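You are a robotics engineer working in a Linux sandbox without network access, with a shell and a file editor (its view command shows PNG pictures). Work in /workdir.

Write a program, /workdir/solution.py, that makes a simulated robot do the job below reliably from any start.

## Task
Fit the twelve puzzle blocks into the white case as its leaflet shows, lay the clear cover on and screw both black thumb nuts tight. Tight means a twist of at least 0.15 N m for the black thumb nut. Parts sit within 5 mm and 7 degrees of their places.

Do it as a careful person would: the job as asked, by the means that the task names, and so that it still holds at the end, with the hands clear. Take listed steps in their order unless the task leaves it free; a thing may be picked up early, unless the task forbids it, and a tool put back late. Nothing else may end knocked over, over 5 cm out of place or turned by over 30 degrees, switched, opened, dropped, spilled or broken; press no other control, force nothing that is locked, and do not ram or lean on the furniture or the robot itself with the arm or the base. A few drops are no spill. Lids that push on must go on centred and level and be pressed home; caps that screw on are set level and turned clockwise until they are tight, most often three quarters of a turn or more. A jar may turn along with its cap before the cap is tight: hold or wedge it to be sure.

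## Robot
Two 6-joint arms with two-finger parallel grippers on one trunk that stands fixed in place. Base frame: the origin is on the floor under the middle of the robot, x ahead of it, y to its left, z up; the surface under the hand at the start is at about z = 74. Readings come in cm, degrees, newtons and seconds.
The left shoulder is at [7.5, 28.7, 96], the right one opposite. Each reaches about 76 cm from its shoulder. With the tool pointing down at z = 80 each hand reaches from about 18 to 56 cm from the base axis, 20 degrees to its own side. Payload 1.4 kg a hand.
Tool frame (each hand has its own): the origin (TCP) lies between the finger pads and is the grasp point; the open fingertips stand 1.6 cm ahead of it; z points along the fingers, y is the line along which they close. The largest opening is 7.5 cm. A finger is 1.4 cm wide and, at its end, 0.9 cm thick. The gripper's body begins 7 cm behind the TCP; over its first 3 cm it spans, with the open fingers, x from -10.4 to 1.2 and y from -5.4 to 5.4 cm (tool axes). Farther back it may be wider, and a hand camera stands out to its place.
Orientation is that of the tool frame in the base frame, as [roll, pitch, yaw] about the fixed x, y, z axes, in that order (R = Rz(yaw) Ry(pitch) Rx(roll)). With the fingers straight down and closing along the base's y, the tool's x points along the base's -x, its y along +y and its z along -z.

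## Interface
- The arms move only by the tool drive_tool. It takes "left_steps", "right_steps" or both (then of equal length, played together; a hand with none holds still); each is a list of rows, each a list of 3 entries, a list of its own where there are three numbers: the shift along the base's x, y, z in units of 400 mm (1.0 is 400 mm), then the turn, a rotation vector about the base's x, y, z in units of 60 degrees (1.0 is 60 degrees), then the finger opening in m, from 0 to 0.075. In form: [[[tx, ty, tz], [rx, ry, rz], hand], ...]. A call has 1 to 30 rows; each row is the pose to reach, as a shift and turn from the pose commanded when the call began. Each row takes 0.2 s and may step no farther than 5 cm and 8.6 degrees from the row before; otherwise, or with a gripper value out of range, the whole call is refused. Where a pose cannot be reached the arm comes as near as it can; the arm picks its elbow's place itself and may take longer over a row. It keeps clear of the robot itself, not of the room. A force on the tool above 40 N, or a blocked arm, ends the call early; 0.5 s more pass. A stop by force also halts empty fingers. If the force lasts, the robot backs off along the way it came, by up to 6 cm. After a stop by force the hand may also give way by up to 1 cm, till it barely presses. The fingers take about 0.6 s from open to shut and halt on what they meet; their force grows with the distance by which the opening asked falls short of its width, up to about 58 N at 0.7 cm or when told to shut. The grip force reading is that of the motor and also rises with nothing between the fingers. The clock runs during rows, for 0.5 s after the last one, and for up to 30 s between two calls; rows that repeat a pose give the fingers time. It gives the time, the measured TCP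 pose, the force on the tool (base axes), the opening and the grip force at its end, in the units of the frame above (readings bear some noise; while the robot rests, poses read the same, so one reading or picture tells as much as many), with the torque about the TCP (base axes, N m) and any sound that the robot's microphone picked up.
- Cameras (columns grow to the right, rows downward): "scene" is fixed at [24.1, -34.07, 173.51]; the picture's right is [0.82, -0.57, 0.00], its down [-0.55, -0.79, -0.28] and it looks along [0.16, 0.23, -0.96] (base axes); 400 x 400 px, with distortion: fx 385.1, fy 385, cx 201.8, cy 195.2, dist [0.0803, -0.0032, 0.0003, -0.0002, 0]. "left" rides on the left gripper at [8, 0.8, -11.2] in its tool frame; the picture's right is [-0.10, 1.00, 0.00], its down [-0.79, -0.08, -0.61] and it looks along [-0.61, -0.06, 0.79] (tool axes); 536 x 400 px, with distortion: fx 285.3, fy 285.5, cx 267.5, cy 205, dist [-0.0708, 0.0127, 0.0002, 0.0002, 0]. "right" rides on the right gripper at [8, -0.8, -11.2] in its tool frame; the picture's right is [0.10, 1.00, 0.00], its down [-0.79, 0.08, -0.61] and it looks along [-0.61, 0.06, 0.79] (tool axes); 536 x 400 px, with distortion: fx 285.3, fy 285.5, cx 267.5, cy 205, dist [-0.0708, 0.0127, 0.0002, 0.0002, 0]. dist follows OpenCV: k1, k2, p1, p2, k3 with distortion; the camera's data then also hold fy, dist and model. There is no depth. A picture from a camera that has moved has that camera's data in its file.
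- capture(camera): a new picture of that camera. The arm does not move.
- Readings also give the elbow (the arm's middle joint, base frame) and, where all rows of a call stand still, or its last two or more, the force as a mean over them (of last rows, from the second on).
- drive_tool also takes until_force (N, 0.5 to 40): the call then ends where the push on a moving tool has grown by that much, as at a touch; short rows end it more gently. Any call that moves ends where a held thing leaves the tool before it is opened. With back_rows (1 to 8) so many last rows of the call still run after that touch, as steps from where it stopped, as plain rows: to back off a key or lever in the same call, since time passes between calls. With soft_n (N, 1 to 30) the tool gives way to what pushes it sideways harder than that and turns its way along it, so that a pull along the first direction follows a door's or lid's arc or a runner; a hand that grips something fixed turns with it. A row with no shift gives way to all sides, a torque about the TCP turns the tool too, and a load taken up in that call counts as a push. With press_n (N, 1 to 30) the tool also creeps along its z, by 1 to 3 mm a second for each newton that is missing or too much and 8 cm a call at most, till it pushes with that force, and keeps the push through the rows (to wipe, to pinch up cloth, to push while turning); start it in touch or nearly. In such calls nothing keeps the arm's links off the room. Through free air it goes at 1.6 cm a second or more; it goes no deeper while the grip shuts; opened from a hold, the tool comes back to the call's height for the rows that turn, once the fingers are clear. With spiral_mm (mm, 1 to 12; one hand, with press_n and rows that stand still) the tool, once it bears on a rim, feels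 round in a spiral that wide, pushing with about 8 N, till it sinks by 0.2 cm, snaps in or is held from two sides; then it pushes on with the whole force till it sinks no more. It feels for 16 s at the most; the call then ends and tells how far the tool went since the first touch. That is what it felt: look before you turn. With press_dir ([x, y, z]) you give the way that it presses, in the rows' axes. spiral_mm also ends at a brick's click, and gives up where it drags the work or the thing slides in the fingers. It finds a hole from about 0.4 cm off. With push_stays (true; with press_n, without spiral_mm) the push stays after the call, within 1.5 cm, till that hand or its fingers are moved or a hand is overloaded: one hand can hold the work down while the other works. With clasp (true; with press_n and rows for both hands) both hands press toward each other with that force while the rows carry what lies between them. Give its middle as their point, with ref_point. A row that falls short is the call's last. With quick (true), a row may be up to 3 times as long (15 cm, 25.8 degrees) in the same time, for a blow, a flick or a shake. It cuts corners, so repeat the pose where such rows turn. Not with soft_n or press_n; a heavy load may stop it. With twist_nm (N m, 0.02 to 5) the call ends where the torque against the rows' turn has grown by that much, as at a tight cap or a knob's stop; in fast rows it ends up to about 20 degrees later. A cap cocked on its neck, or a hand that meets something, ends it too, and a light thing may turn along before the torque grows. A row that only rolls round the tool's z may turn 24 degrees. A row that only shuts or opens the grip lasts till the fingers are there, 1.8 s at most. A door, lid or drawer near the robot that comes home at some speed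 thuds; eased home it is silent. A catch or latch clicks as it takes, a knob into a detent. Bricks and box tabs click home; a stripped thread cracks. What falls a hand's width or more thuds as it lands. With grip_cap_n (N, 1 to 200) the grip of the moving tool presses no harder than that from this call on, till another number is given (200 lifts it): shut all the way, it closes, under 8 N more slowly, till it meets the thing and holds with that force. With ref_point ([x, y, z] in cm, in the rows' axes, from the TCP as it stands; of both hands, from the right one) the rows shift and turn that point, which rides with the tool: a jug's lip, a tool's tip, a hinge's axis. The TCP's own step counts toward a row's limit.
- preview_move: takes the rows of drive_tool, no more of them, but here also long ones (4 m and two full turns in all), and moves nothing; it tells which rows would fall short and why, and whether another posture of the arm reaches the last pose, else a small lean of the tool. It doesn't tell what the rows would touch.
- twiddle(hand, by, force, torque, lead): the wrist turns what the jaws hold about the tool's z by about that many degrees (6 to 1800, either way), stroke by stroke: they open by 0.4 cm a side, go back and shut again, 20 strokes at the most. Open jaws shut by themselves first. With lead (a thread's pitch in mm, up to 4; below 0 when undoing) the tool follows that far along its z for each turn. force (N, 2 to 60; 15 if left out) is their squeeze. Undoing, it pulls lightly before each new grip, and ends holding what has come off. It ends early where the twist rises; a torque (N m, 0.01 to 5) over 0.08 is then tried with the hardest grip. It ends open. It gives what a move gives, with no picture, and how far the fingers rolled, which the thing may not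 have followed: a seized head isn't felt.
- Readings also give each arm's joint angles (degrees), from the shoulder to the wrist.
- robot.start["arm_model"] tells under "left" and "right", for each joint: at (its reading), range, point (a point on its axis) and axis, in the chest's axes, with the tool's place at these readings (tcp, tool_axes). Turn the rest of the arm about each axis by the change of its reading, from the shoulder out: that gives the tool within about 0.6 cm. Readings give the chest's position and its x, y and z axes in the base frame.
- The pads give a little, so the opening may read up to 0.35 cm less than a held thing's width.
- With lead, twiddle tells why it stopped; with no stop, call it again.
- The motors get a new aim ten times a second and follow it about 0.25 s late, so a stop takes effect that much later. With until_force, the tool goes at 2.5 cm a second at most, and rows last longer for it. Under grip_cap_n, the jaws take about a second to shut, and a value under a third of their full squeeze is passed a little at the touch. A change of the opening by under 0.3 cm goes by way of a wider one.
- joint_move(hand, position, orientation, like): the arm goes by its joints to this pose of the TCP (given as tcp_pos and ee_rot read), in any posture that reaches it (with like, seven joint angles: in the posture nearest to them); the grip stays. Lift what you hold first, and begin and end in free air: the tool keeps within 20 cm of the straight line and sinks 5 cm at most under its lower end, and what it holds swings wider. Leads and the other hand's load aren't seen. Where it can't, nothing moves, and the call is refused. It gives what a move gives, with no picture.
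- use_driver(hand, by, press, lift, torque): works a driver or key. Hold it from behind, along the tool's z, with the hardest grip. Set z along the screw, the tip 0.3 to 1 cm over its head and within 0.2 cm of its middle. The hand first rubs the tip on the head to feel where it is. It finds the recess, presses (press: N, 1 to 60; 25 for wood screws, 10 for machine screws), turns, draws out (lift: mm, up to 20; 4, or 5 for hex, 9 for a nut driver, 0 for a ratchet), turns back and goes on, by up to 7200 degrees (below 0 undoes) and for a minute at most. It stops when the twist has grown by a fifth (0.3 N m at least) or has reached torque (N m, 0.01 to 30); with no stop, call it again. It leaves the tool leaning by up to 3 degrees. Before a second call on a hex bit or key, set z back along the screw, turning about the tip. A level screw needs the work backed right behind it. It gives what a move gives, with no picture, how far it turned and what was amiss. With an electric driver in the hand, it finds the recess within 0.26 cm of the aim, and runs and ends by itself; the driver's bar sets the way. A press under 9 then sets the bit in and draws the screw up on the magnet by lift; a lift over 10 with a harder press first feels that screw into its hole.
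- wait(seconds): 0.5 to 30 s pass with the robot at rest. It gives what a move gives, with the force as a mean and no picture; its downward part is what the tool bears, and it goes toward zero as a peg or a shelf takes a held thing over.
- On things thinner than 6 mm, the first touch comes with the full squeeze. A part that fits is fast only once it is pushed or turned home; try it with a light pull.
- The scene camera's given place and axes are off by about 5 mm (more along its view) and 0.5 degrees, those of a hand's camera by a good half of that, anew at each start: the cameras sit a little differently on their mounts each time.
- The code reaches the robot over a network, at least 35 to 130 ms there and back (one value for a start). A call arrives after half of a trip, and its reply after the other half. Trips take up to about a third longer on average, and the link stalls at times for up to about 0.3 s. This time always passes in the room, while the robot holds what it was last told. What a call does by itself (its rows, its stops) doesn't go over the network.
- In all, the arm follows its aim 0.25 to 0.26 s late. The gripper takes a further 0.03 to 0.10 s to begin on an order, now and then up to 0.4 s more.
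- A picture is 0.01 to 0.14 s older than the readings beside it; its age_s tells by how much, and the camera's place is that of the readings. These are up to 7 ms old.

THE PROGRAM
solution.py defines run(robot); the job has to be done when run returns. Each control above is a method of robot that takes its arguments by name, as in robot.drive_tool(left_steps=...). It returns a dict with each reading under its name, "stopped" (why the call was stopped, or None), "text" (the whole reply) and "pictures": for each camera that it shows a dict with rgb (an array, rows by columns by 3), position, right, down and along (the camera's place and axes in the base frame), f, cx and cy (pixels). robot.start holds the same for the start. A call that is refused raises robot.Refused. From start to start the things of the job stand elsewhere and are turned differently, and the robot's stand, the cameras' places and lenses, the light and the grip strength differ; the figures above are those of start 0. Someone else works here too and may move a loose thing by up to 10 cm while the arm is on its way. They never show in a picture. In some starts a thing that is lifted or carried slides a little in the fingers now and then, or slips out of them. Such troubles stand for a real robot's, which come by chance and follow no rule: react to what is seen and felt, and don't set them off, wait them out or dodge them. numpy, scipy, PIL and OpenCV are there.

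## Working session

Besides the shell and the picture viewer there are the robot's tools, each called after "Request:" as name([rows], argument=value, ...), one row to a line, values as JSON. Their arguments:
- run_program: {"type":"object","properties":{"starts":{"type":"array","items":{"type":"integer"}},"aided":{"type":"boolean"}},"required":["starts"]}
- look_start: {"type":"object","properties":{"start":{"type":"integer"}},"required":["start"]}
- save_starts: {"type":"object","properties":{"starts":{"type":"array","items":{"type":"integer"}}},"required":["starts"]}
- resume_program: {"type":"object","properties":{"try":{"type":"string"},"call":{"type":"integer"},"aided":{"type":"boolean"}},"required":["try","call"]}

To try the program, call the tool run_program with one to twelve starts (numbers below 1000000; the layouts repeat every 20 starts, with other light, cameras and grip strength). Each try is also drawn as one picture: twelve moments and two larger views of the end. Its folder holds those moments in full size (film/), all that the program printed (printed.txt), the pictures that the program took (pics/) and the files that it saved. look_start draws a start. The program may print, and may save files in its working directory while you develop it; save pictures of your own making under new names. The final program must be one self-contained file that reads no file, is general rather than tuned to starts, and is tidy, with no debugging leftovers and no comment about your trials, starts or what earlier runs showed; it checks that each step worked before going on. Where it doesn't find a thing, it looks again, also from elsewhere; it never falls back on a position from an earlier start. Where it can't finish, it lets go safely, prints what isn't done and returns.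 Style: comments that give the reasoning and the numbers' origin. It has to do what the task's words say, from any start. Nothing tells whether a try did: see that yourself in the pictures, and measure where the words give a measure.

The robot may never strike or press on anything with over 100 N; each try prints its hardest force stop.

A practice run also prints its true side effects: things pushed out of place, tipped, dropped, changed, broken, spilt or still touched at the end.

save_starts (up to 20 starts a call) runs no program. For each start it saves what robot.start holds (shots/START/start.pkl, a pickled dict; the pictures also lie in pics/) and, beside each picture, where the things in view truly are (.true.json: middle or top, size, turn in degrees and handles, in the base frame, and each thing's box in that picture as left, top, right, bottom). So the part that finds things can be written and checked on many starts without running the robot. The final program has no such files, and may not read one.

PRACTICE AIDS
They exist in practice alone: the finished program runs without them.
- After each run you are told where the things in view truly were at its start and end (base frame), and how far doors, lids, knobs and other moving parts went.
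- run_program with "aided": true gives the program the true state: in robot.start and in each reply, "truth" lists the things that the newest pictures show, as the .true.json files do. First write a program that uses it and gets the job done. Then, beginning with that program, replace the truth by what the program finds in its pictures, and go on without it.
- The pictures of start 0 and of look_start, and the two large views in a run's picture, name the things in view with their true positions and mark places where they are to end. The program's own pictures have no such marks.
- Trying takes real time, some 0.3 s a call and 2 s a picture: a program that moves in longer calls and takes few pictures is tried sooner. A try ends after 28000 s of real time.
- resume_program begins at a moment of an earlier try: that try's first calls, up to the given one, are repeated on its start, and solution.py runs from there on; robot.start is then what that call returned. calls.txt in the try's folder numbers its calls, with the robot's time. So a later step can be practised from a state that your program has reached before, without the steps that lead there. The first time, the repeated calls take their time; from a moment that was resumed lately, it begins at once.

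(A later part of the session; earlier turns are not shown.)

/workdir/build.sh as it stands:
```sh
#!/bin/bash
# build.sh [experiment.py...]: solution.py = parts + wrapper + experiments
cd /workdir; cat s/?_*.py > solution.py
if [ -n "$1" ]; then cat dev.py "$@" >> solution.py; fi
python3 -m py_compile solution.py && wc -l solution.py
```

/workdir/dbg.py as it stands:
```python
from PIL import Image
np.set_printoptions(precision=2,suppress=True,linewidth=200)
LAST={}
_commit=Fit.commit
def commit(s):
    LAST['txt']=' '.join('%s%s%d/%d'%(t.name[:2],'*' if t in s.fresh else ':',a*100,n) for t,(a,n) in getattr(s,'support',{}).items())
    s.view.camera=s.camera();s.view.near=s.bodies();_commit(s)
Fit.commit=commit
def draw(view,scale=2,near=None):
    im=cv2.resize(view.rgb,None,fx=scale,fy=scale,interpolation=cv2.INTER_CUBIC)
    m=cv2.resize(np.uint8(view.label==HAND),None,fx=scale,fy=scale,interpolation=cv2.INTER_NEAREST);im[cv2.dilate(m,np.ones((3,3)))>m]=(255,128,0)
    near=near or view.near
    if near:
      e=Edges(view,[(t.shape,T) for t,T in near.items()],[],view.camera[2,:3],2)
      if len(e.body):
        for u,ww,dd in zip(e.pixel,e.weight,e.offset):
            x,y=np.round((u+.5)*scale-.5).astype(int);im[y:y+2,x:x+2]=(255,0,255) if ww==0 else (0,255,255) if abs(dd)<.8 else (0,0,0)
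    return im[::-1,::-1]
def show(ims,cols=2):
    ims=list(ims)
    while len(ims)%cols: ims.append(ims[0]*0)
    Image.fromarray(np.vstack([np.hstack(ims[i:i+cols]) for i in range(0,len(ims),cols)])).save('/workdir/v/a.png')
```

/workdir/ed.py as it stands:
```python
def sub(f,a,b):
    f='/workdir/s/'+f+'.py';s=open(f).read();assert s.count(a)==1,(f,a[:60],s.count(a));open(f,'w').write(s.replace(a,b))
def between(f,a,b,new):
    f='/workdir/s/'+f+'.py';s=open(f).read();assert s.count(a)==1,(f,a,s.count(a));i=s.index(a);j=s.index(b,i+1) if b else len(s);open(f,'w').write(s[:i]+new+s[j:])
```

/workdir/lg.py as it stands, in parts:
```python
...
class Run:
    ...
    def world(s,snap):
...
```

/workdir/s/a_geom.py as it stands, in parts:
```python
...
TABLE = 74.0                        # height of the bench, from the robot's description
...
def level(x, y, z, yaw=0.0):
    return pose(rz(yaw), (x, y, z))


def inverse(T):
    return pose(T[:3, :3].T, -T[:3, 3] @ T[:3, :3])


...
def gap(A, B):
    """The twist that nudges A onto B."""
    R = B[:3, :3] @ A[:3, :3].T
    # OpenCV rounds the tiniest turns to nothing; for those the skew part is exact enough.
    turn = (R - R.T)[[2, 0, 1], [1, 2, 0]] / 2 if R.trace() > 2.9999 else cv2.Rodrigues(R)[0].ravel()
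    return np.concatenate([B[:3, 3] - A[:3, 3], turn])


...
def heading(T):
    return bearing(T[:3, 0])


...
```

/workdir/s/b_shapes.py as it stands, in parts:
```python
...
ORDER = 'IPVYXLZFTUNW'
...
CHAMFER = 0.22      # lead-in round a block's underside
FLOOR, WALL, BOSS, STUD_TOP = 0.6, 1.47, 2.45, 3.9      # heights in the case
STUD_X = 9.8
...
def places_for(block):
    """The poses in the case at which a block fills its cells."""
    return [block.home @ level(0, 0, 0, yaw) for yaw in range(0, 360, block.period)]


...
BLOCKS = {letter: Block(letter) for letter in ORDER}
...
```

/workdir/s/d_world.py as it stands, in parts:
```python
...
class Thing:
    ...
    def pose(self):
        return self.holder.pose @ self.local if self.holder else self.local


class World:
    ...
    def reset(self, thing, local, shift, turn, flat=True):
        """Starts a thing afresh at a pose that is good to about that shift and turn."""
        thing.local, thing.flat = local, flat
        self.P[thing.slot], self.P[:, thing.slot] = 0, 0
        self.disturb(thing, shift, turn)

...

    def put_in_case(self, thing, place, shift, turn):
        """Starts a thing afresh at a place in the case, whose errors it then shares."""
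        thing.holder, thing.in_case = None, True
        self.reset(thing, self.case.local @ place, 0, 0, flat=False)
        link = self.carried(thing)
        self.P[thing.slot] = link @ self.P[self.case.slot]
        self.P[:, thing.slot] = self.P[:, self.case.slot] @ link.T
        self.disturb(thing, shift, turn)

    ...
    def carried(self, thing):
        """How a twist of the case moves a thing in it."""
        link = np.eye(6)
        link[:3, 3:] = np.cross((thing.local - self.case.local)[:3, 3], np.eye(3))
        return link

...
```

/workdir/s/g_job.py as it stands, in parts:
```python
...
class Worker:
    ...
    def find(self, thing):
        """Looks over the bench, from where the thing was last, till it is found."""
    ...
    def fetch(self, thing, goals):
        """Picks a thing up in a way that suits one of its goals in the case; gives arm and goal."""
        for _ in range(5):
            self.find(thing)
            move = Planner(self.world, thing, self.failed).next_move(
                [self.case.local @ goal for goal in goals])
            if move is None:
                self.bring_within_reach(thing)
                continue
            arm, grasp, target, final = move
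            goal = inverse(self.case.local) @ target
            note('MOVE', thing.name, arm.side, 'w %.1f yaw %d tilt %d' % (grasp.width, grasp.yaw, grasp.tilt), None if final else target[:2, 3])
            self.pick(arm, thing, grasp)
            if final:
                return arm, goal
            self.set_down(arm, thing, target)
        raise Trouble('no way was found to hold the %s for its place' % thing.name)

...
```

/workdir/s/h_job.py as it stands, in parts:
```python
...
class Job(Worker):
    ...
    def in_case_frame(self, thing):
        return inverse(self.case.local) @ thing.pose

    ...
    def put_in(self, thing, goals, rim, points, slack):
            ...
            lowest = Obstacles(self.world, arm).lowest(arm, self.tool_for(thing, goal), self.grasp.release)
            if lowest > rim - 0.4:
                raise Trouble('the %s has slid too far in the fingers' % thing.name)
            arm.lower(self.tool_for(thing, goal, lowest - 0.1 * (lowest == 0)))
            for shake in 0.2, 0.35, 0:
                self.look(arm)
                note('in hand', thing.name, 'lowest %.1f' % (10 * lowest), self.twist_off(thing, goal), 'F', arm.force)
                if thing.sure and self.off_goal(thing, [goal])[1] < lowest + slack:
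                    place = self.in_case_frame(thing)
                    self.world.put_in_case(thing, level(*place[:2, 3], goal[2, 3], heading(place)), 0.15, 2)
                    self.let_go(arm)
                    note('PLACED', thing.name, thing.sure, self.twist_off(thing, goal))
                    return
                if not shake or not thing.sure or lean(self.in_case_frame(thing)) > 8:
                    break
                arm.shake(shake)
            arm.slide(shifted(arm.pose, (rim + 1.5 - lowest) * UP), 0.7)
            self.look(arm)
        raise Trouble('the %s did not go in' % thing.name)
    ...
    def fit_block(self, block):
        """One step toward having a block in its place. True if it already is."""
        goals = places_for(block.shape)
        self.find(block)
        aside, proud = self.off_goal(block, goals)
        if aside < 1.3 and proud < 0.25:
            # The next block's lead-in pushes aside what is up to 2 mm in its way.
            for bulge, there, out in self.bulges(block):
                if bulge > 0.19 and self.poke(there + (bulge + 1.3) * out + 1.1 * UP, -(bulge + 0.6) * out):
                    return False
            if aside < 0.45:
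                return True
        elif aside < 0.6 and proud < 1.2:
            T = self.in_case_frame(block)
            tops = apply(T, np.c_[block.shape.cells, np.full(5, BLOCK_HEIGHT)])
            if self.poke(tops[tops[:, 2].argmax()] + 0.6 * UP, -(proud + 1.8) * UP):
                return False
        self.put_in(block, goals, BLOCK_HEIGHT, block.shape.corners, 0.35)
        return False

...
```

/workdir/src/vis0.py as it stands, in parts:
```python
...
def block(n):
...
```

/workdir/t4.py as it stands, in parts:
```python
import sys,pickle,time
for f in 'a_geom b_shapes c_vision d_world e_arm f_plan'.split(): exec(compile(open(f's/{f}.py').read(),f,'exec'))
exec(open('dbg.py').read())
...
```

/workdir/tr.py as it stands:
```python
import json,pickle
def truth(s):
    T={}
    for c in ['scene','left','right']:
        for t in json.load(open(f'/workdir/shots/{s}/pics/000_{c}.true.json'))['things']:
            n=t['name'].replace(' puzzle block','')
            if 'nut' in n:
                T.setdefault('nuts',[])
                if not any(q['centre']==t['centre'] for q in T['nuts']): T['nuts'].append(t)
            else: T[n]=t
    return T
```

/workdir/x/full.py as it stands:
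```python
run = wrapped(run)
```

```bash
cd /workdir; export OMP_NUM_THREADS=1; cat > t22.py <<'E'
from lg import *
np.set_printoptions(precision=1,suppress=True,linewidth=200)
r=Run(sys.argv[1]);last={}
for e in r.looks:
    T=e['after']['things'];C=T['case']['local'];o=[]
    for k in ORDER:
        t=T[k]
        if t['in_case'] and not t['holder']:
            L=inverse(C)@t['local'];g=min((gap(h,L) for h in places_for(BLOCKS[k])),key=lambda g:np.abs(g[3:]).sum());g=np.r_[10*g[:3],np.degrees(g[3:])]
            if k not in last or np.abs(g-last[k]).max()>float(sys.argv[2]): o.append('%s%s'%(k,g));last[k]=g
    if o: print(e['n'],e['side'][0],*o)
E
python3 t22.py 014_1 0.7
```

```text
23 l I[ 0.1 -0.1 -0.2 -0.8  0.1 -0.1]
24 l I[-0.   0.4 -0.9 -0.2  0.8 -0.1]
32 l P[-0.9 -1.4 -0.3 -0.3  0.1  0.2]
43 r V[ 0.9  0.3 -0.2 -0.2 -0.5 -0.5]
52 r Y[ 0.8  0.   0.   0.7 -0.9 -0.1]
57 l I[ 0.1  0.3 -0.8 -0.2 -0.1  0.1] V[ 0.6 -0.1 -0.8 -0.4  0.2 -0.4]
58 l P[-0.7 -1.4 -1.  -0.4 -0.3  0.2] Y[ 0.5 -0.4 -0.8 -0.1 -0.6 -0.2]
61 l I[ 0.2  0.2 -0.8 -0.5 -0.8  0.2]
63 l X[ 0.  -0.5 -1.  -0.4 -0.2  0.9]
72 r Y[ 0.5 -0.4 -0.9 -1.1 -0.4 -0.1] L[ 0.4 -0.2 -0.1  0.2 -0.8  0.1]
80 l X[-0.5 -0.6 -0.9 -0.2  0.8  1.3]
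82 l L[-0.2 -0.4 -0.7 -0.5 -0.3 -0.4]
83 l Z[-0.6  0.1 -0.3  0.2  0.7 -0.2]
87 r P[-1.  -1.4 -0.8 -0.3 -1.   0.4]
88 r Z[ 0.1 -0.1 -0.9 -0.  -0.4 -0.6]
89 r V[ 0.6  0.5 -1.3  2.3 -1.1 -0.6]
90 r V[ 0.7  0.7 -1.5  3.2 -1.4 -0.6]
91 r V[ 0.7  1.  -1.7  4.  -1.6 -0.7] L[-0.2 -0.1 -0.8  0.3 -0.3 -0.4]
92 r Z[ 0.3 -0.  -1.   0.5 -1.1 -0.2] F[-0.1 -0.9 -0.2  1.1 -0.8  1.5]
94 l V[ 0.8  0.8 -1.4  3.  -1.6 -0.6]
96 l I[-0.1  0.2 -0.8 -0.1 -0.1  0.6] V[ 0.8  0.4 -1.1  1.9 -1.4 -0.5]
97 l F[-0.4 -1.3 -0.6 -0.  -0.4  1.8]
98 l V[ 0.6  0.2 -1.1  0.8 -1.2 -0.4]
102 l Z[ 0.3  0.  -1.  -0.2 -0.6 -0.5] T[-0.5 -0.7 -0.5 -0.1 -0.  -0. ]
105 l V[ 0.6 -0.  -1.   0.1 -0.9 -0.5]
106 l F[-0.6 -0.7 -0.3 -0.6  0.4 -0.2]
113 r L[-0.1  0.2 -0.9 -0.5 -0.4 -0.6]
114 r F[-0.7 -0.3 -0.6 -0.6 -0.5 -1. ]
115 r Z[ 0.3 -0.  -0.8 -0.   0.1  0.1]
117 r L[-0.3  0.6 -1.  -1.2 -0.5 -0.5]
118 r F[-0.8 -0.2 -0.8 -0.6 -0.9  0.1]
119 r Z[-0.7  2.2 -4.9 -0.6 -1.6  1.3] U[-0.9  0.6 -0.1 -0.2  1.  -0.1]
124 r V[-0.5  0.5 -1.5 -2.8 -0.3 -0. ] Y[-0.   0.1 -0.6 -1.1  0.4  0.5] Z[-1.5  1.3 -0.1  0.9 -2.9  0.7]
125 r V[-1.4  1.7 -3.3 -1.7  0.2 -0. ] L[-1.1  0.6 -0.4 -1.5 -0.8 -0.5] U[-1.3  0.6 -0.3 -0.5 -1.2 -0.2]
126 r V[-1.5  2.2 -4.1 -0.9 -0.  -0.1] U[-1.2  0.6 -0.5 -0.3 -1.9 -0.2]
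129 r V[-1.6  2.7 -4.8 -0.2 -0.3 -0.2] Z[-2.1  1.3 -0.4  1.2 -2.2  0.6] F[-1.5 -0.2 -0.2 -0.1 -0.3  0.4]
131 r N[-0.3 -0.1 -0.5 -0.3 -0.   0.5]
132 r V[ 0.7  2.4 -5.  -0.7  0.7 -0.1] Z[-0.9  1.2 -0.8  1.2 -1.2  0.7] F[-0.5 -0.  -0.6 -0.2  0.1  0.9] U[-0.2  0.7 -0.4 -0.4 -1.6 -0. ]
133 r V[ 0.9  2.3 -4.6 -1.1 -0.3 -0.4] T[-0.3 -0.3 -0.4 -0.2 -1.   0.1]
134 r X[-0.7 -0.2 -0.8 -0.   0.   1. ]
135 r V[ 1.2  0.8 -5.1 -0.8 -0.6  0.1] Y[ 0.2  0.  -0.5 -1.8  0.7  0.7] L[-0.3 -0.6 -1.3 -1.  -0.3  0.1] Z[-0.7  0.5 -1.   1.5 -0.9  0.4] N[ 0.5 -0.1  0.1 -1.   0.1  0.4]
136 r V[ 0.6  0.3 -3.2 -1.3 -1.4 -0.4] U[ 0.1 -0.2 -1.1  0.4 -1.2 -0. ]
137 r N[ 0.4  0.1 -0.6 -0.1 -0.1  0.3]
143 r N[ 0.6  0.3 -0.7  0.7 -0.5  0.4]
149 r U[-0.  -0.1 -1.8  0.3 -1.  -0.1]
```

```bash
cd /workdir; export OMP_NUM_THREADS=1; python3 - <<'E'
from ed import *
sub('b_shapes',"= 0.6, 1.47, 2.45, 3.9 ","= 0.54, 1.47, 2.45, 3.9")
between('d_world',"    def put_in_case(self","        link = self.carried(thing)",'''    def put_in_case(self, thing, height, shift, turn, flat=False):
        """Starts a thing afresh, level at a height in the case, whose errors it then shares."""
        place = level(*thing.pose[:2, 3], TABLE + height, heading(thing.pose))
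        thing.holder, thing.in_case = None, True
        self.reset(thing, place, 0, 0, flat)
''')
sub('h_job','''                    place = self.in_case_frame(thing)
                    self.world.put_in_case(thing, level(*place[:2, 3], goal[2, 3], heading(place)), 0.15, 2)
''','''                    self.world.put_in_case(thing, goal[2, 3], 0.15, 2)
''')
sub('h_job','''        if aside < 1.3 and proud < 0.25:
''','''        if aside < 1.3 and proud < 0.25:
            if not block.flat:
                self.world.put_in_case(block, FLOOR, 0.07, 1, flat=True)
''')
sub('g_job',"            self.find(thing)\n            move =","            self.find(self.case)\n            self.find(thing)\n            move =")
E
python3 mock.py 3; ./build.sh x/full.py
```

```text
3 cpu 49 sim 736 pics 143 I:l42s I:l0 P:l0 V:r0 Y:r12 X:l0 L:r42s L:r0 Z:l0 F:r0 T:l-12 U:r0 N:r0 W:l0 co:r22 fi:l0 turn:r160/0 se:l0 turn:l160/0
2162 solution.py
```

Request:
run_program(starts=[23,24,25,26,28,31,32,33,35,36,37,39])

```text
start 23: the program ran to its end; ended at 1336 s after 680 calls; force stops 0; side effects: none; picture: runs/018_start23/film.png
truly, at the start (base frame, cm): puzzle case middle [40.0, 3.8, 75.9], turned -88.0 degrees; straight puzzle block middle [70.4, 32.3, 74.9], turned 61.0 degrees; squat puzzle block middle [33.7, 19.7, 74.9], turned -4.0 degrees; branched puzzle block middle [46.4, -26.7, 74.9], turned -122.0 degrees; corner puzzle block middle [31.4, -18.2, 74.9], turned -34.0 degrees; elbow puzzle block middle [68.7, -24.6, 74.9], turned -81.0 degrees; cross puzzle block middle [49.2, 33.9, 74.9], turned -103.0 degrees; forked puzzle block middle [40.1, -12.3, 74.9], turned -178.0 degrees; zigzag puzzle block middle [49.4, 22.3, 74.9], turned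 -42.0 degrees; arch puzzle block middle [39.3, -19.1, 74.9], turned 174.0 degrees; hammer puzzle block middle [58.0, 30.9, 74.9], turned 100.0 degrees; stair puzzle block middle [39.8, 23.9, 74.9], turned -84.0 degrees; stepped puzzle block middle [48.7, -17.4, 74.9], turned -96.0 degrees; window cover middle [54.5, 0.1, 75.1], turned -81.0 degrees; black thumb nut middle [39.7, 30.9, 74.7], turned -13.0 degrees; black thumb nut middle [41.0, 36.6, 74.7], turned 120.0 degrees
truly, at the end (base frame, cm): puzzle case middle [39.9, 3.8, 75.9], turned -87.0 degrees; straight puzzle block middle [40.3, 11.1, 75.4], turned 93.0 degrees; squat puzzle block middle [42.0, 8.8, 75.4], turned -88.0 degrees; branched puzzle block middle [43.1, 3.9, 75.4], turned -87.0 degrees; corner puzzle block middle [42.5, -1.7, 75.4], turned -87.0 degrees; elbow puzzle block middle [41.6, 0.6, 75.4], turned -88.0 degrees; cross puzzle block middle [40.6, 6.2, 75.4], turned -87.0 degrees; forked puzzle block middle [39.2, 2.8, 75.4], turned -87.0 degrees; zigzag puzzle block middle [39.4, -0.3, 75.4], turned -87.0 degrees; arch puzzle block middle [37.8, -2.8, 75.4], turned -87.0 degrees; hammer puzzle block middle [37.2, 9.2, 75.4], turned -87.0 degrees; stair puzzle block middle [37.5, 6.0, 75.4], turned -86.0 degrees; stepped puzzle block middle [36.9, 2.0, 75.4], turned -87.0 degrees; window cover middle [39.8, 3.6, 77.5], turned -87.0 degrees; black thumb nut middle [40.3, -6.0, 77.5], turned -95.0 degrees; black thumb nut middle [39.4, 13.6, 77.5], turned 99.0 degrees
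Trying again, as the I has slid too far in the fingers.
sim 1336 real 2562 cpu 174 pics 219

start 24: the program ran to its end; ended at 1514 s after 730 calls; force stops 0; side effects: none; picture: runs/018_start24/film.png
truly, at the start (base frame, cm): puzzle case middle [41.6, -6.9, 75.9], turned -88.0 degrees; straight puzzle block middle [71.9, 21.2, 74.9], turned -100.0 degrees; squat puzzle block middle [36.9, 26.7, 74.9], turned 145.0 degrees; branched puzzle block middle [60.6, -21.9, 74.9], turned -81.0 degrees; corner puzzle block middle [52.7, -35.3, 74.9], turned -50.0 degrees; elbow puzzle block middle [61.1, -35.2, 74.9], turned -171.0 degrees; cross puzzle block middle [45.8, 15.8, 74.9], turned -4.0 degrees; forked puzzle block middle [39.7, -25.3, 74.9], turned 155.0 degrees; zigzag puzzle block middle [53.2, 15.3, 74.9], turned -120.0 degrees; arch puzzle block middle [43.2, -34.4, 74.9], turned 48.0 degrees; hammer puzzle block middle [44.0, 25.6, 74.9], turned 97.0 degrees; stair puzzle block middle [38.6, 10.2, 74.9], turned 102.0 degrees; stepped puzzle block middle [52.2, -24.1, 74.9], turned 105.0 degrees; window cover middle [55.2, -5.2, 75.1], turned -92.0 degrees; black thumb nut middle [64.1, 26.4, 74.7], turned 62.0 degrees; black thumb nut middle [60.6, 20.9, 74.7], turned -122.0 degrees
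truly, at the end (base frame, cm): puzzle case middle [41.2, -7.1, 75.9], turned -88.0 degrees; straight puzzle block middle [41.8, 0.2, 75.4], turned -88.0 degrees; squat puzzle block middle [43.5, -2.2, 75.4], turned -88.0 degrees; branched puzzle block middle [44.4, -7.0, 75.4], turned -88.0 degrees; corner puzzle block middle [43.7, -12.6, 75.4], turned -88.0 degrees; elbow puzzle block middle [42.9, -10.3, 75.4], turned -89.0 degrees; cross puzzle block middle [41.9, -4.7, 75.4], turned 91.0 degrees; forked puzzle block middle [40.5, -7.9, 75.4], turned -88.0 degrees; zigzag puzzle block middle [40.6, -11.2, 75.4], turned -89.0 degrees; arch puzzle block middle [39.0, -13.6, 75.4], turned -88.0 degrees; hammer puzzle block middle [38.7, -1.6, 75.4], turned -88.0 degrees; stair puzzle block middle [38.8, -4.8, 75.4], turned -89.0 degrees; stepped puzzle block middle [38.1, -8.9, 75.4], turned -88.0 degrees; window cover middle [41.2, -7.2, 77.5], turned -89.0 degrees; black thumb nut middle [40.9, 2.7, 77.5], turned -141.0 degrees; black thumb nut middle [41.5, -16.9, 77.5], turned -141.0 degrees
sim 1514 real 2862 cpu 212 pics 238

start 25: the program ran to its end; ended at 1428 s after 707 calls; force stops 0; side effects: none; picture: runs/018_start25/film.png
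truly, at the start (base frame, cm): puzzle case middle [36.9, -13.0, 75.9], turned -91.0 degrees; straight puzzle block middle [53.0, 9.9, 74.9], turned -100.0 degrees; squat puzzle block middle [43.6, 5.9, 74.9], turned -152.0 degrees; branched puzzle block middle [42.4, -27.7, 74.9], turned -178.0 degrees; corner puzzle block middle [48.5, -38.0, 74.9], turned -116.0 degrees; elbow puzzle block middle [58.8, -23.0, 74.9], turned 111.0 degrees; cross puzzle block middle [49.8, 16.5, 74.9], turned 107.0 degrees; forked puzzle block middle [36.3, -36.6, 74.9], turned -40.0 degrees; zigzag puzzle block middle [37.7, 13.1, 74.9], turned 12.0 degrees; arch puzzle block middle [69.8, -34.3, 74.9], turned 144.0 degrees; hammer puzzle block middle [67.0, 25.8, 74.9], turned -132.0 degrees; stair puzzle block middle [44.9, 23.7, 74.9], turned -95.0 degrees; stepped puzzle block middle [51.2, -20.3, 74.9], turned -1.0 degrees; window cover middle [56.5, -6.0, 75.1], turned -90.0 degrees; black thumb nut middle [37.5, 1.2, 74.7], turned 12.0 degrees; black thumb nut middle [35.0, 20.6, 74.7], turned 167.0 degrees
truly, at the end (base frame, cm): puzzle case middle [37.1, -13.2, 75.9], turned -89.0 degrees; straight puzzle block middle [37.8, -5.9, 75.4], turned -89.0 degrees; squat puzzle block middle [39.3, -8.2, 75.4], turned -89.0 degrees; branched puzzle block middle [40.2, -13.1, 75.4], turned -89.0 degrees; corner puzzle block middle [39.6, -18.7, 75.4], turned -89.0 degrees; elbow puzzle block middle [38.8, -16.3, 75.4], turned -89.0 degrees; cross puzzle block middle [37.8, -10.7, 75.4], turned -179.0 degrees; forked puzzle block middle [36.4, -13.9, 75.4], turned -88.0 degrees; zigzag puzzle block middle [36.4, -17.1, 75.4], turned -89.0 degrees; arch puzzle block middle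 [34.8, -19.5, 75.4], turned -88.0 degrees; hammer puzzle block middle [34.6, -7.6, 75.4], turned -89.0 degrees; stair puzzle block middle [34.7, -10.8, 75.4], turned -89.0 degrees; stepped puzzle block middle [34.0, -14.8, 75.4], turned -88.0 degrees; window cover middle [37.1, -13.2, 77.5], turned 91.0 degrees; black thumb nut middle [36.8, -3.4, 77.5], turned -11.0 degrees; black thumb nut middle [37.3, -23.0, 77.5], turned 146.0 degrees
sim 1428 real 2690 cpu 194 pics 225

start 26: the program ran to its end; ended at 1327 s after 669 calls; force stops 0; side effects: none; picture: runs/018_start26/film.png
truly, at the start (base frame, cm): puzzle case middle [29.5, -11.2, 75.9], turned -89.0 degrees; straight puzzle block middle [42.5, 8.0, 74.9], turned 41.0 degrees; squat puzzle block middle [33.6, 19.6, 74.9], turned 73.0 degrees; branched puzzle block middle [50.8, -29.1, 74.9], turned -84.0 degrees; corner puzzle block middle [55.6, -39.5, 74.9], turned 64.0 degrees; elbow puzzle block middle [44.5, -37.5, 74.9], turned -99.0 degrees; cross puzzle block middle [43.3, 22.4, 74.9], turned 87.0 degrees; forked puzzle block middle [27.5, -42.5, 74.9], turned 79.0 degrees; zigzag puzzle block middle [25.2, 7.9, 74.9], turned -10.0 degrees; arch puzzle block middle [25.0, -33.0, 74.9], turned 65.0 degrees; hammer puzzle block middle [53.8, 23.3, 74.9], turned 164.0 degrees; stair puzzle block middle [58.9, 15.5, 74.9], turned 89.0 degrees; stepped puzzle block middle [35.8, -28.9, 74.9], turned -70.0 degrees; window cover middle [43.5, -10.8, 75.1], turned -94.0 degrees; black thumb nut middle [34.3, 6.1, 74.7], turned 84.0 degrees; black thumb nut middle [52.7, 15.6, 74.7], turned -174.0 degrees
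truly, at the end (base frame, cm): puzzle case middle [29.7, -10.9, 75.9], turned -86.0 degrees; straight puzzle block middle [30.0, -3.6, 75.4], turned 94.0 degrees; squat puzzle block middle [31.8, -5.9, 75.4], turned -86.0 degrees; branched puzzle block middle [32.9, -10.6, 75.4], turned -86.0 degrees; corner puzzle block middle [32.5, -16.3, 75.4], turned -85.0 degrees; elbow puzzle block middle [31.6, -14.0, 75.4], turned -85.0 degrees; cross puzzle block middle [30.2, -8.4, 75.4], turned 94.0 degrees; forked puzzle block middle [29.0, -11.9, 75.4], turned -85.0 degrees; zigzag puzzle block middle [29.3, -15.0, 75.4], turned 95.0 degrees; arch puzzle block middle [27.8, -17.5, 75.4], turned -85.0 degrees; hammer puzzle block middle [26.8, -5.4, 75.4], turned -85.0 degrees; stair puzzle block middle [27.1, -8.7, 75.4], turned -86.0 degrees; stepped puzzle block middle [26.7, -12.9, 75.4], turned -85.0 degrees; window cover middle [29.8, -10.8, 77.5], turned -85.0 degrees; black thumb nut middle [30.5, -20.7, 77.5], turned 66.0 degrees; black thumb nut middle [28.9, -1.1, 77.5], turned -41.0 degrees
Trying again, as the V is not where it was.
Trying again, as the right arm did not get there (out of reach).
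sim 1327 real 2596 cpu 181 pics 217

start 28: the program ran to its end; ended at 1319 s after 644 calls; force stops 0; side effects: none; picture: runs/018_start28/film.png
truly, at the start (base frame, cm): puzzle case middle [37.6, 9.6, 75.9], turned -83.0 degrees; straight puzzle block middle [68.0, 37.1, 74.9], turned 44.0 degrees; squat puzzle block middle [45.6, 30.7, 74.9], turned 89.0 degrees; branched puzzle block middle [44.5, -24.3, 74.9], turned 83.0 degrees; corner puzzle block middle [31.3, -8.5, 74.9], turned 109.0 degrees; elbow puzzle block middle [52.0, -15.2, 74.9], turned 3.0 degrees; cross puzzle block middle [40.0, 41.8, 74.9], turned -174.0 degrees; forked puzzle block middle [44.4, -8.5, 74.9], turned 2.0 degrees; zigzag puzzle block middle [31.7, 38.9, 74.9], turned -18.0 degrees; arch puzzle block middle [36.8, -22.3, 74.9], turned -155.0 degrees; hammer puzzle block middle [48.3, 37.0, 74.9], turned 158.0 degrees; stair puzzle block middle [31.0, 29.2, 74.9], turned -85.0 degrees; stepped puzzle block middle [52.5, -8.1, 74.9], turned 95.0 degrees; window cover middle [51.5, 9.0, 75.1], turned -90.0 degrees; black thumb nut middle [57.3, 35.1, 74.7], turned 4.0 degrees; black thumb nut middle [27.8, 15.2, 74.7], turned -14.0 degrees
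truly, at the end (base frame, cm): puzzle case middle [37.7, 9.3, 75.9], turned -86.0 degrees; straight puzzle block middle [38.1, 16.5, 75.4], turned 93.0 degrees; squat puzzle block middle [39.9, 14.1, 75.4], turned -86.0 degrees; branched puzzle block middle [40.9, 9.4, 75.4], turned -87.0 degrees; corner puzzle block middle [40.5, 3.8, 75.4], turned -86.0 degrees; elbow puzzle block middle [39.5, 6.1, 75.4], turned -87.0 degrees; cross puzzle block middle [38.5, 11.7, 75.4], turned -87.0 degrees; forked puzzle block middle [37.1, 8.5, 75.4], turned -87.0 degrees; zigzag puzzle block middle [37.2, 5.3, 75.4], turned -87.0 degrees; arch puzzle block middle [35.7, 2.8, 75.4], turned -87.0 degrees; hammer puzzle block middle [35.1, 14.7, 75.4], turned -87.0 degrees; stair puzzle block middle [35.2, 11.5, 75.4], turned -87.0 degrees; stepped puzzle block middle [34.8, 7.5, 75.4], turned -87.0 degrees; window cover middle [37.6, 9.4, 77.5], turned -87.0 degrees; black thumb nut middle [37.1, 19.1, 77.5], turned 101.0 degrees; black thumb nut middle [38.4, -0.4, 77.5], turned -33.0 degrees
sim 1318 real 2510 cpu 177 pics 206

start 31: the program ran to its end; ended at 201 s after 84 calls; force stops 0; side effects: pz straight is still touched; picture: runs/018_start31/film.png
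truly, at the start (base frame, cm): puzzle case middle [38.6, -0.8, 75.9], turned -89.0 degrees; straight puzzle block middle [69.7, 30.4, 74.9], turned -46.0 degrees; squat puzzle block middle [53.4, 16.7, 74.9], turned -3.0 degrees; branched puzzle block middle [55.2, -20.6, 74.9], turned 121.0 degrees; corner puzzle block middle [44.4, -30.9, 74.9], turned 16.0 degrees; elbow puzzle block middle [75.2, -25.5, 74.9], turned -92.0 degrees; cross puzzle block middle [36.5, 22.1, 74.9], turned -55.0 degrees; forked puzzle block middle [39.8, -17.2, 74.9], turned -178.0 degrees; zigzag puzzle block middle [45.8, 17.2, 74.9], turned 99.0 degrees; arch puzzle block middle [36.9, -24.1, 74.9], turned 97.0 degrees; hammer puzzle block middle [47.0, 24.7, 74.9], turned -100.0 degrees; stair puzzle block middle [36.9, 31.8, 74.9], turned -157.0 degrees; stepped puzzle block middle [47.0, -18.1, 74.9], turned 61.0 degrees; window cover middle [53.6, 0.5, 75.1], turned -82.0 degrees; black thumb nut middle [56.6, 26.1, 74.7], turned -98.0 degrees; black thumb nut middle [43.9, 33.5, 74.7], turned 135.0 degrees
truly, at the end (base frame, cm): puzzle case middle [38.6, -0.8, 75.9], turned -89.0 degrees; straight puzzle block middle [24.3, 36.1, 92.6], turned -71.0 degrees; squat puzzle block middle [53.4, 16.7, 74.9], turned -3.0 degrees; branched puzzle block middle [55.2, -20.6, 74.9], turned 121.0 degrees; corner puzzle block middle [44.4, -30.9, 74.9], turned 16.0 degrees; elbow puzzle block middle [75.2, -25.5, 74.9], turned -92.0 degrees; cross puzzle block middle [36.5, 22.1, 74.9], turned -55.0 degrees; forked puzzle block middle [39.8, -17.2, 74.9], turned -178.0 degrees; zigzag puzzle block middle [45.8, 17.2, 74.9], turned 99.0 degrees; arch puzzle block middle [36.9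, -24.1, 74.9], turned 97.0 degrees; hammer puzzle block middle [47.0, 24.7, 74.9], turned -100.0 degrees; stair puzzle block middle [36.9, 31.8, 74.9], turned -157.0 degrees; stepped puzzle block middle [47.0, -18.1, 74.9], turned 61.0 degrees; window cover middle [53.6, 0.5, 75.1], turned -82.0 degrees; black thumb nut middle [56.6, 26.1, 74.7], turned -98.0 degrees; black thumb nut middle [43.9, 33.5, 74.7], turned 135.0 degrees
Trying again, as the I was not gripped.
Trying again, as the I is not where it was.
Trying again, as there is no place to put down the I.
Trying again, as there is no place to put down the I.
Trying again, as there is no place to put down the I.
Trying again, as there is no place to put down the I.
Trying again, as there is no place to put down the I.
Trying again, as there is no place to put down the I.
Trying again, as there is no place to put down the I.
Trying again, as there is no place to put down the I.
Trying again, as there is no place to put down the I.
Trying again, as there is no place to put down the I.
Trying again, as there is no place to put down the I.
Trying again, as there is no place to put down the I.
Giving up, as a step kept failing. Not done: fit the I; fit the P; fit the V; fit the Y; fit the X; fit the L; fit the Z; fit the F; fit the T; fit the U; fit the N; fit the W; lay the cover on; screw the first nut tight; screw the second nut tight.
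sim 200 real 599 cpu 102 pics 48

start 32: the program ran to its end; ended at 1446 s after 716 calls; force stops 0; side effects: none; picture: runs/018_start32/film.png
truly, at the start (base frame, cm): puzzle case middle [41.5, 4.0, 75.9], turned -90.0 degrees; straight puzzle block middle [66.7, 37.3, 74.9], turned 107.0 degrees; squat puzzle block middle [39.3, 28.3, 74.9], turned 35.0 degrees; branched puzzle block middle [47.4, -27.9, 74.9], turned 86.0 degrees; corner puzzle block middle [37.4, -25.5, 74.9], turned -136.0 degrees; elbow puzzle block middle [46.7, -12.2, 74.9], turned 84.0 degrees; cross puzzle block middle [37.1, 36.5, 74.9], turned 126.0 degrees; forked puzzle block middle [33.9, -11.1, 74.9], turned 77.0 degrees; zigzag puzzle block middle [50.2, 28.2, 74.9], turned 119.0 degrees; arch puzzle block middle [40.8, -16.9, 74.9], turned 11.0 degrees; hammer puzzle block middle [45.0, 36.1, 74.9], turned -159.0 degrees; stair puzzle block middle [39.1, 20.3, 74.9], turned 86.0 degrees; stepped puzzle block middle [57.2, -18.4, 74.9], turned 55.0 degrees; window cover middle [57.3, 5.4, 75.1], turned -90.0 degrees; black thumb nut middle [57.7, 22.9, 74.7], turned -143.0 degrees; black thumb nut middle [60.6, 28.6, 74.7], turned 167.0 degrees
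truly, at the end (base frame, cm): puzzle case middle [41.2, 4.1, 75.9], turned -88.0 degrees; straight puzzle block middle [41.7, 11.4, 75.4], turned 92.0 degrees; squat puzzle block middle [43.3, 9.1, 75.4], turned -88.0 degrees; branched puzzle block middle [44.3, 4.2, 75.4], turned -88.0 degrees; corner puzzle block middle [43.7, -1.4, 75.4], turned -89.0 degrees; elbow puzzle block middle [42.9, 1.0, 75.4], turned -89.0 degrees; cross puzzle block middle [41.8, 6.7, 75.4], turned 92.0 degrees; forked puzzle block middle [40.4, 3.4, 75.4], turned -88.0 degrees; zigzag puzzle block middle [40.6, 0.1, 75.4], turned 91.0 degrees; arch puzzle block middle [39.0, -2.2, 75.4], turned -89.0 degrees; hammer puzzle block middle [38.5, 9.7, 75.4], turned -88.0 degrees; stair puzzle block middle [38.6, 6.5, 75.4], turned -88.0 degrees; stepped puzzle block middle [38.1, 2.5, 75.4], turned -88.0 degrees; window cover middle [41.2, 4.1, 77.5], turned -89.0 degrees; black thumb nut middle [41.5, -5.7, 77.5], turned 168.0 degrees; black thumb nut middle [40.8, 13.9, 77.5], turned -96.0 degrees
sim 1446 real 2772 cpu 204 pics 231

start 33: the program ran to its end; ended at 1533 s after 755 calls; force stops 0; side effects: none; picture: runs/018_start33/film.png
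truly, at the start (base frame, cm): puzzle case middle [41.5, 9.0, 75.9], turned -90.0 degrees; straight puzzle block middle [55.5, 41.6, 74.9], turned -101.0 degrees; squat puzzle block middle [38.5, 39.3, 74.9], turned 168.0 degrees; branched puzzle block middle [57.0, -6.0, 74.9], turned -82.0 degrees; corner puzzle block middle [70.7, -18.7, 74.9], turned 105.0 degrees; elbow puzzle block middle [63.1, -17.1, 74.9], turned 98.0 degrees; cross puzzle block middle [46.5, 36.9, 74.9], turned -42.0 degrees; forked puzzle block middle [53.8, -14.8, 74.9], turned 157.0 degrees; zigzag puzzle block middle [44.1, 26.3, 74.9], turned -69.0 degrees; arch puzzle block middle [46.3, -14.4, 74.9], turned 56.0 degrees; hammer puzzle block middle [52.0, 27.0, 74.9], turned 178.0 degrees; stair puzzle block middle [38.8, -9.6, 74.9], turned -116.0 degrees; stepped puzzle block middle [38.7, -22.4, 74.9], turned -179.0 degrees; window cover middle [56.5, 10.8, 75.1], turned -89.0 degrees; black thumb nut middle [37.9, 27.4, 74.7], turned 4.0 degrees; black thumb nut middle [67.5, 35.7, 74.7], turned -107.0 degrees
truly, at the end (base frame, cm): puzzle case middle [40.9, 8.5, 75.9], turned -89.0 degrees; straight puzzle block middle [41.6, 15.6, 75.4], turned -90.0 degrees; squat puzzle block middle [43.2, 13.3, 75.4], turned -89.0 degrees; branched puzzle block middle [44.1, 8.4, 75.4], turned -89.0 degrees; corner puzzle block middle [43.3, 2.8, 75.4], turned -89.0 degrees; elbow puzzle block middle [42.5, 5.2, 75.4], turned -91.0 degrees; cross puzzle block middle [41.7, 10.9, 75.4], turned 1.0 degrees; forked puzzle block middle [40.2, 7.5, 75.4], turned -90.0 degrees; zigzag puzzle block middle [40.1, 4.3, 75.4], turned -90.0 degrees; arch puzzle block middle [38.5, 2.0, 75.4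], turned -89.0 degrees; hammer puzzle block middle [38.5, 14.1, 75.4], turned -89.0 degrees; stair puzzle block middle [38.5, 10.9, 75.4], turned -89.0 degrees; stepped puzzle block middle [37.8, 6.8, 75.4], turned -91.0 degrees; window cover middle [40.8, 8.5, 77.5], turned 91.0 degrees; black thumb nut middle [41.0, -1.3, 77.5], turned 100.0 degrees; black thumb nut middle [40.8, 18.3, 77.5], turned -69.0 degrees
Trying again, as the N did not go in.
sim 1533 real 2869 cpu 216 pics 248

start 35: the program ran to its end; ended at 271 s after 52 calls; force stops 0; side effects: none; picture: runs/018_start35/film.png
truly, at the start (base frame, cm): puzzle case middle [42.9, 4.6, 75.9], turned -85.0 degrees; straight puzzle block middle [72.5, 31.1, 74.9], turned -21.0 degrees; squat puzzle block middle [37.8, 37.0, 74.9], turned -111.0 degrees; branched puzzle block middle [53.8, -17.8, 74.9], turned 25.0 degrees; corner puzzle block middle [36.8, -20.9, 74.9], turned -178.0 degrees; elbow puzzle block middle [67.4, -26.1, 74.9], turned 87.0 degrees; cross puzzle block middle [41.0, 28.5, 74.9], turned -153.0 degrees; forked puzzle block middle [37.5, -11.0, 74.9], turned 84.0 degrees; zigzag puzzle block middle [51.3, 35.4, 74.9], turned 119.0 degrees; arch puzzle block middle [44.4, -15.5, 74.9], turned -85.0 degrees; hammer puzzle block middle [59.5, 33.0, 74.9], turned 67.0 degrees; stair puzzle block middle [49.5, 22.8, 74.9], turned -79.0 degrees; stepped puzzle block middle [44.9, -26.4, 74.9], turned 41.0 degrees; window cover middle [57.6, 3.1, 75.1], turned -90.0 degrees; black thumb nut middle [32.1, 4.3, 74.7], turned 138.0 degrees; black thumb nut middle [34.6, 21.1, 74.7], turned 55.0 degrees
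truly, at the end (base frame, cm): puzzle case middle [42.9, 4.6, 75.9], turned -85.0 degrees; straight puzzle block middle [72.5, 31.1, 74.9], turned -21.0 degrees; squat puzzle block middle [37.8, 37.0, 74.9], turned -111.0 degrees; branched puzzle block middle [53.8, -17.8, 74.9], turned 25.0 degrees; corner puzzle block middle [36.8, -20.9, 74.9], turned -178.0 degrees; elbow puzzle block middle [67.4, -26.1, 74.9], turned 87.0 degrees; cross puzzle block middle [41.0, 28.5, 74.9], turned -153.0 degrees; forked puzzle block middle [37.5, -11.0, 74.9], turned 84.0 degrees; zigzag puzzle block middle [51.3, 35.4, 74.9], turned 119.0 degrees; arch puzzle block middle [44.4, -15.5, 74.9], turned -85.0 degrees; hammer puzzle block middle [59.5, 33.0, 74.9], turned 67.0 degrees; stair puzzle block middle [49.5, 22.8, 74.9], turned -79.0 degrees; stepped puzzle block middle [44.9, -26.4, 74.9], turned 41.0 degrees; window cover middle [57.6, 3.1, 75.1], turned -90.0 degrees; black thumb nut middle [32.1, 4.3, 74.7], turned 138.0 degrees; black thumb nut middle [34.6, 21.1, 74.7], turned 55.0 degrees
Trying again, as the I is out of reach.
Trying again, as the I is out of reach.
Trying again, as the I is out of reach.
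Trying again, as the I is out of reach.
Trying again, as the I is out of reach.
Trying again, as the I is out of reach.
Trying again, as the I is out of reach.
Trying again, as the I is out of reach.
Trying again, as the I is out of reach.
Trying again, as the I is out of reach.
Trying again, as the I is out of reach.
Trying again, as the I is out of reach.
Trying again, as the I is out of reach.
Trying again, as the I is out of reach.
Giving up, as a step kept failing. Not done: fit the I; fit the P; fit the V; fit the Y; fit the X; fit the L; fit the Z; fit the F; fit the T; fit the U; fit the N; fit the W; lay the cover on; screw the first nut tight; screw the second nut tight.
sim 271 real 717 cpu 207 pics 30

start 36: the program ran to its end; ended at 1551 s after 781 calls; force stops 0; side effects: none; picture: runs/018_start36/film.png
truly, at the start (base frame, cm): puzzle case middle [40.0, 5.3, 75.9], turned -91.0 degrees; straight puzzle block middle [56.7, 35.5, 74.9], turned 75.0 degrees; squat puzzle block middle [34.7, 27.2, 74.9], turned -115.0 degrees; branched puzzle block middle [64.2, -24.0, 74.9], turned -75.0 degrees; corner puzzle block middle [53.1, -15.5, 74.9], turned 23.0 degrees; elbow puzzle block middle [54.2, -23.8, 74.9], turned -13.0 degrees; cross puzzle block middle [50.6, 21.8, 74.9], turned 140.0 degrees; forked puzzle block middle [44.0, -12.6, 74.9], turned 18.0 degrees; zigzag puzzle block middle [42.6, 27.3, 74.9], turned 97.0 degrees; arch puzzle block middle [35.8, -12.8, 74.9], turned 64.0 degrees; hammer puzzle block middle [53.1, 29.1, 74.9], turned 88.0 degrees; stair puzzle block middle [40.0, 20.5, 74.9], turned -90.0 degrees; stepped puzzle block middle [42.7, -24.6, 74.9], turned 148.0 degrees; window cover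 middle [55.6, 2.8, 75.1], turned -93.0 degrees; black thumb nut middle [70.6, 30.8, 74.7], turned 144.0 degrees; black thumb nut middle [39.5, 34.2, 74.7], turned 67.0 degrees
truly, at the end (base frame, cm): puzzle case middle [39.4, 4.9, 75.9], turned -90.0 degrees; straight puzzle block middle [40.3, 12.1, 75.4], turned 89.0 degrees; squat puzzle block middle [41.8, 9.6, 75.4], turned -92.0 degrees; branched puzzle block middle [42.5, 4.7, 75.4], turned -91.0 degrees; corner puzzle block middle [41.8, -0.8, 75.4], turned -90.0 degrees; elbow puzzle block middle [41.0, 1.5, 75.4], turned -90.0 degrees; cross puzzle block middle [40.2, 7.2, 75.4], turned 0.0 degrees; forked puzzle block middle [38.6, 4.0, 75.4], turned -90.0 degrees; zigzag puzzle block middle [38.6, 0.8, 75.4], turned 89.0 degrees; arch puzzle block middle [36.9, -1.6, 75.4], turned -90.0 degrees; hammer puzzle block middle [37.1, 10.5, 75.4], turned -91.0 degrees; stair puzzle block middle [37.1, 7.2, 75.4], turned -91.0 degrees; stepped puzzle block middle [36.3, 3.2, 75.4], turned -91.0 degrees; window cover middle [39.3, 4.7, 77.5], turned 90.0 degrees; black thumb nut middle [39.5, 14.7, 77.5], turned 116.0 degrees; black thumb nut middle [39.3, -4.9, 77.5], turned -168.0 degrees
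Trying again, as the U did not go in.
sim 1551 real 2946 cpu 197 pics 260

start 37: the program ran to its end; ended at 1351 s after 682 calls; force stops 0; side effects: none; picture: runs/018_start37/film.png
truly, at the start (base frame, cm): puzzle case middle [40.6, 6.6, 75.9], turned -88.0 degrees; straight puzzle block middle [37.0, 41.4, 74.9], turned 133.0 degrees; squat puzzle block middle [46.9, 24.2, 74.9], turned -171.0 degrees; branched puzzle block middle [68.9, -19.2, 74.9], turned -52.0 degrees; corner puzzle block middle [48.6, -17.2, 74.9], turned -141.0 degrees; elbow puzzle block middle [59.6, -18.1, 74.9], turned 165.0 degrees; cross puzzle block middle [67.4, 37.3, 74.9], turned 102.0 degrees; forked puzzle block middle [36.0, -12.1, 74.9], turned -175.0 degrees; zigzag puzzle block middle [37.4, 28.3, 74.9], turned 140.0 degrees; arch puzzle block middle [36.3, -19.7, 74.9], turned -165.0 degrees; hammer puzzle block middle [46.6, 33.8, 74.9], turned -73.0 degrees; stair puzzle block middle [57.4, 27.4, 74.9], turned 33.0 degrees; stepped puzzle block middle [53.4, -6.5, 74.9], turned 11.0 degrees; window cover middle [56.0, 9.2, 75.1], turned -90.0 degrees; black thumb nut middle [34.2, 21.4, 74.7], turned 36.0 degrees; black thumb nut middle [33.7, 34.8, 74.7], turned 75.0 degrees
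truly, at the end (base frame, cm): puzzle case middle [40.5, 6.4, 75.9], turned -88.0 degrees; straight puzzle block middle [41.1, 13.7, 75.4], turned 92.0 degrees; squat puzzle block middle [42.7, 11.2, 75.4], turned -89.0 degrees; branched puzzle block middle [43.6, 6.4, 75.4], turned -88.0 degrees; elbow puzzle block middle [42.1, 3.1, 75.4], turned -89.0 degrees; cross puzzle block middle [41.2, 8.8, 75.4], turned -88.0 degrees; forked puzzle block middle [39.7, 5.5, 75.4], turned -88.0 degrees; hammer puzzle block middle [37.9, 12.0, 75.4], turned -89.0 degrees; stair puzzle block middle [38.0, 8.8, 75.4], turned -87.0 degrees; window cover middle [40.5, 6.3, 77.5], turned 92.0 degrees; black thumb nut middle [40.2, 16.2, 77.5], turned 12.0 degrees; brass thumb nut middle [41.5, -28.5, 74.7], turned 0.0 degrees; clamp bar middle [49.6, -39.0, 74.4], turned -90.0 degrees; blanking block middle [49.6, -55.5, 75.2], turned 0.0 degrees; pressure gauge middle [58.0, -48.5, 77.9], turned -90.0 degrees; valve gasket middle [58.0, -38.0, 75.3], turned -90.0 degrees
sim 1351 real 2549 cpu 170 pics 221

start 39: the program ran to its end; ended at 1549 s after 786 calls; force stops 0; side effects: none; picture: runs/018_start39/film.png
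truly, at the start (base frame, cm): puzzle case middle [39.9, -11.1, 75.9], turned -87.0 degrees; straight puzzle block middle [69.2, 16.7, 74.9], turned 31.0 degrees; squat puzzle block middle [44.3, 13.7, 74.9], turned 132.0 degrees; branched puzzle block middle [57.6, -31.0, 74.9], turned 101.0 degrees; corner puzzle block middle [58.1, -41.6, 74.9], turned -83.0 degrees; elbow puzzle block middle [36.8, -44.4, 74.9], turned -95.0 degrees; cross puzzle block middle [51.3, 13.8, 74.9], turned 173.0 degrees; forked puzzle block middle [40.4, -30.6, 74.9], turned 84.0 degrees; zigzag puzzle block middle [46.5, 5.1, 74.9], turned -7.0 degrees; arch puzzle block middle [48.6, -41.6, 74.9], turned -66.0 degrees; hammer puzzle block middle [34.1, 15.4, 74.9], turned -96.0 degrees; stair puzzle block middle [37.4, 5.6, 74.9], turned -75.0 degrees; stepped puzzle block middle [48.9, -29.4, 74.9], turned 87.0 degrees; window cover middle [56.3, -11.1, 75.1], turned 91.0 degrees; black thumb nut middle [59.0, 5.3, 74.7], turned -37.0 degrees; black thumb nut middle [53.7, 6.9, 74.7], turned -25.0 degrees
truly, at the end (base frame, cm): puzzle case middle [40.2, -11.1, 75.9], turned -82.0 degrees; straight puzzle block middle [40.0, -4.0, 75.4], turned 97.0 degrees; squat puzzle block middle [41.8, -6.1, 75.4], turned -83.0 degrees; branched puzzle block middle [43.4, -10.8, 75.4], turned -82.0 degrees; corner puzzle block middle [43.4, -16.4, 75.4], turned -82.0 degrees; elbow puzzle block middle [42.4, -14.1, 75.4], turned -82.0 degrees; cross puzzle block middle [40.6, -8.6, 75.4], turned -82.0 degrees; forked puzzle block middle [39.5, -12.0, 75.4], turned -81.0 degrees; zigzag puzzle block middle [40.1, -15.2, 75.4], turned 97.0 degrees; arch puzzle block middle [38.8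, -17.8, 75.4], turned -83.0 degrees; hammer puzzle block middle [37.0, -6.0, 75.4], turned -82.0 degrees; stair puzzle block middle [37.5, -9.1, 75.4], turned -82.0 degrees; stepped puzzle block middle [37.3, -13.1, 75.4], turned -82.0 degrees; window cover middle [40.2, -11.1, 77.5], turned -82.0 degrees; black thumb nut middle [38.9, -1.4, 77.5], turned 1.0 degrees; black thumb nut middle [41.6, -20.9, 77.5], turned 107.0 degrees
Trying again, as the I is not where it was.
Trying again, as the U did not go in.
sim 1549 real 2978 cpu 220 pics 255
```

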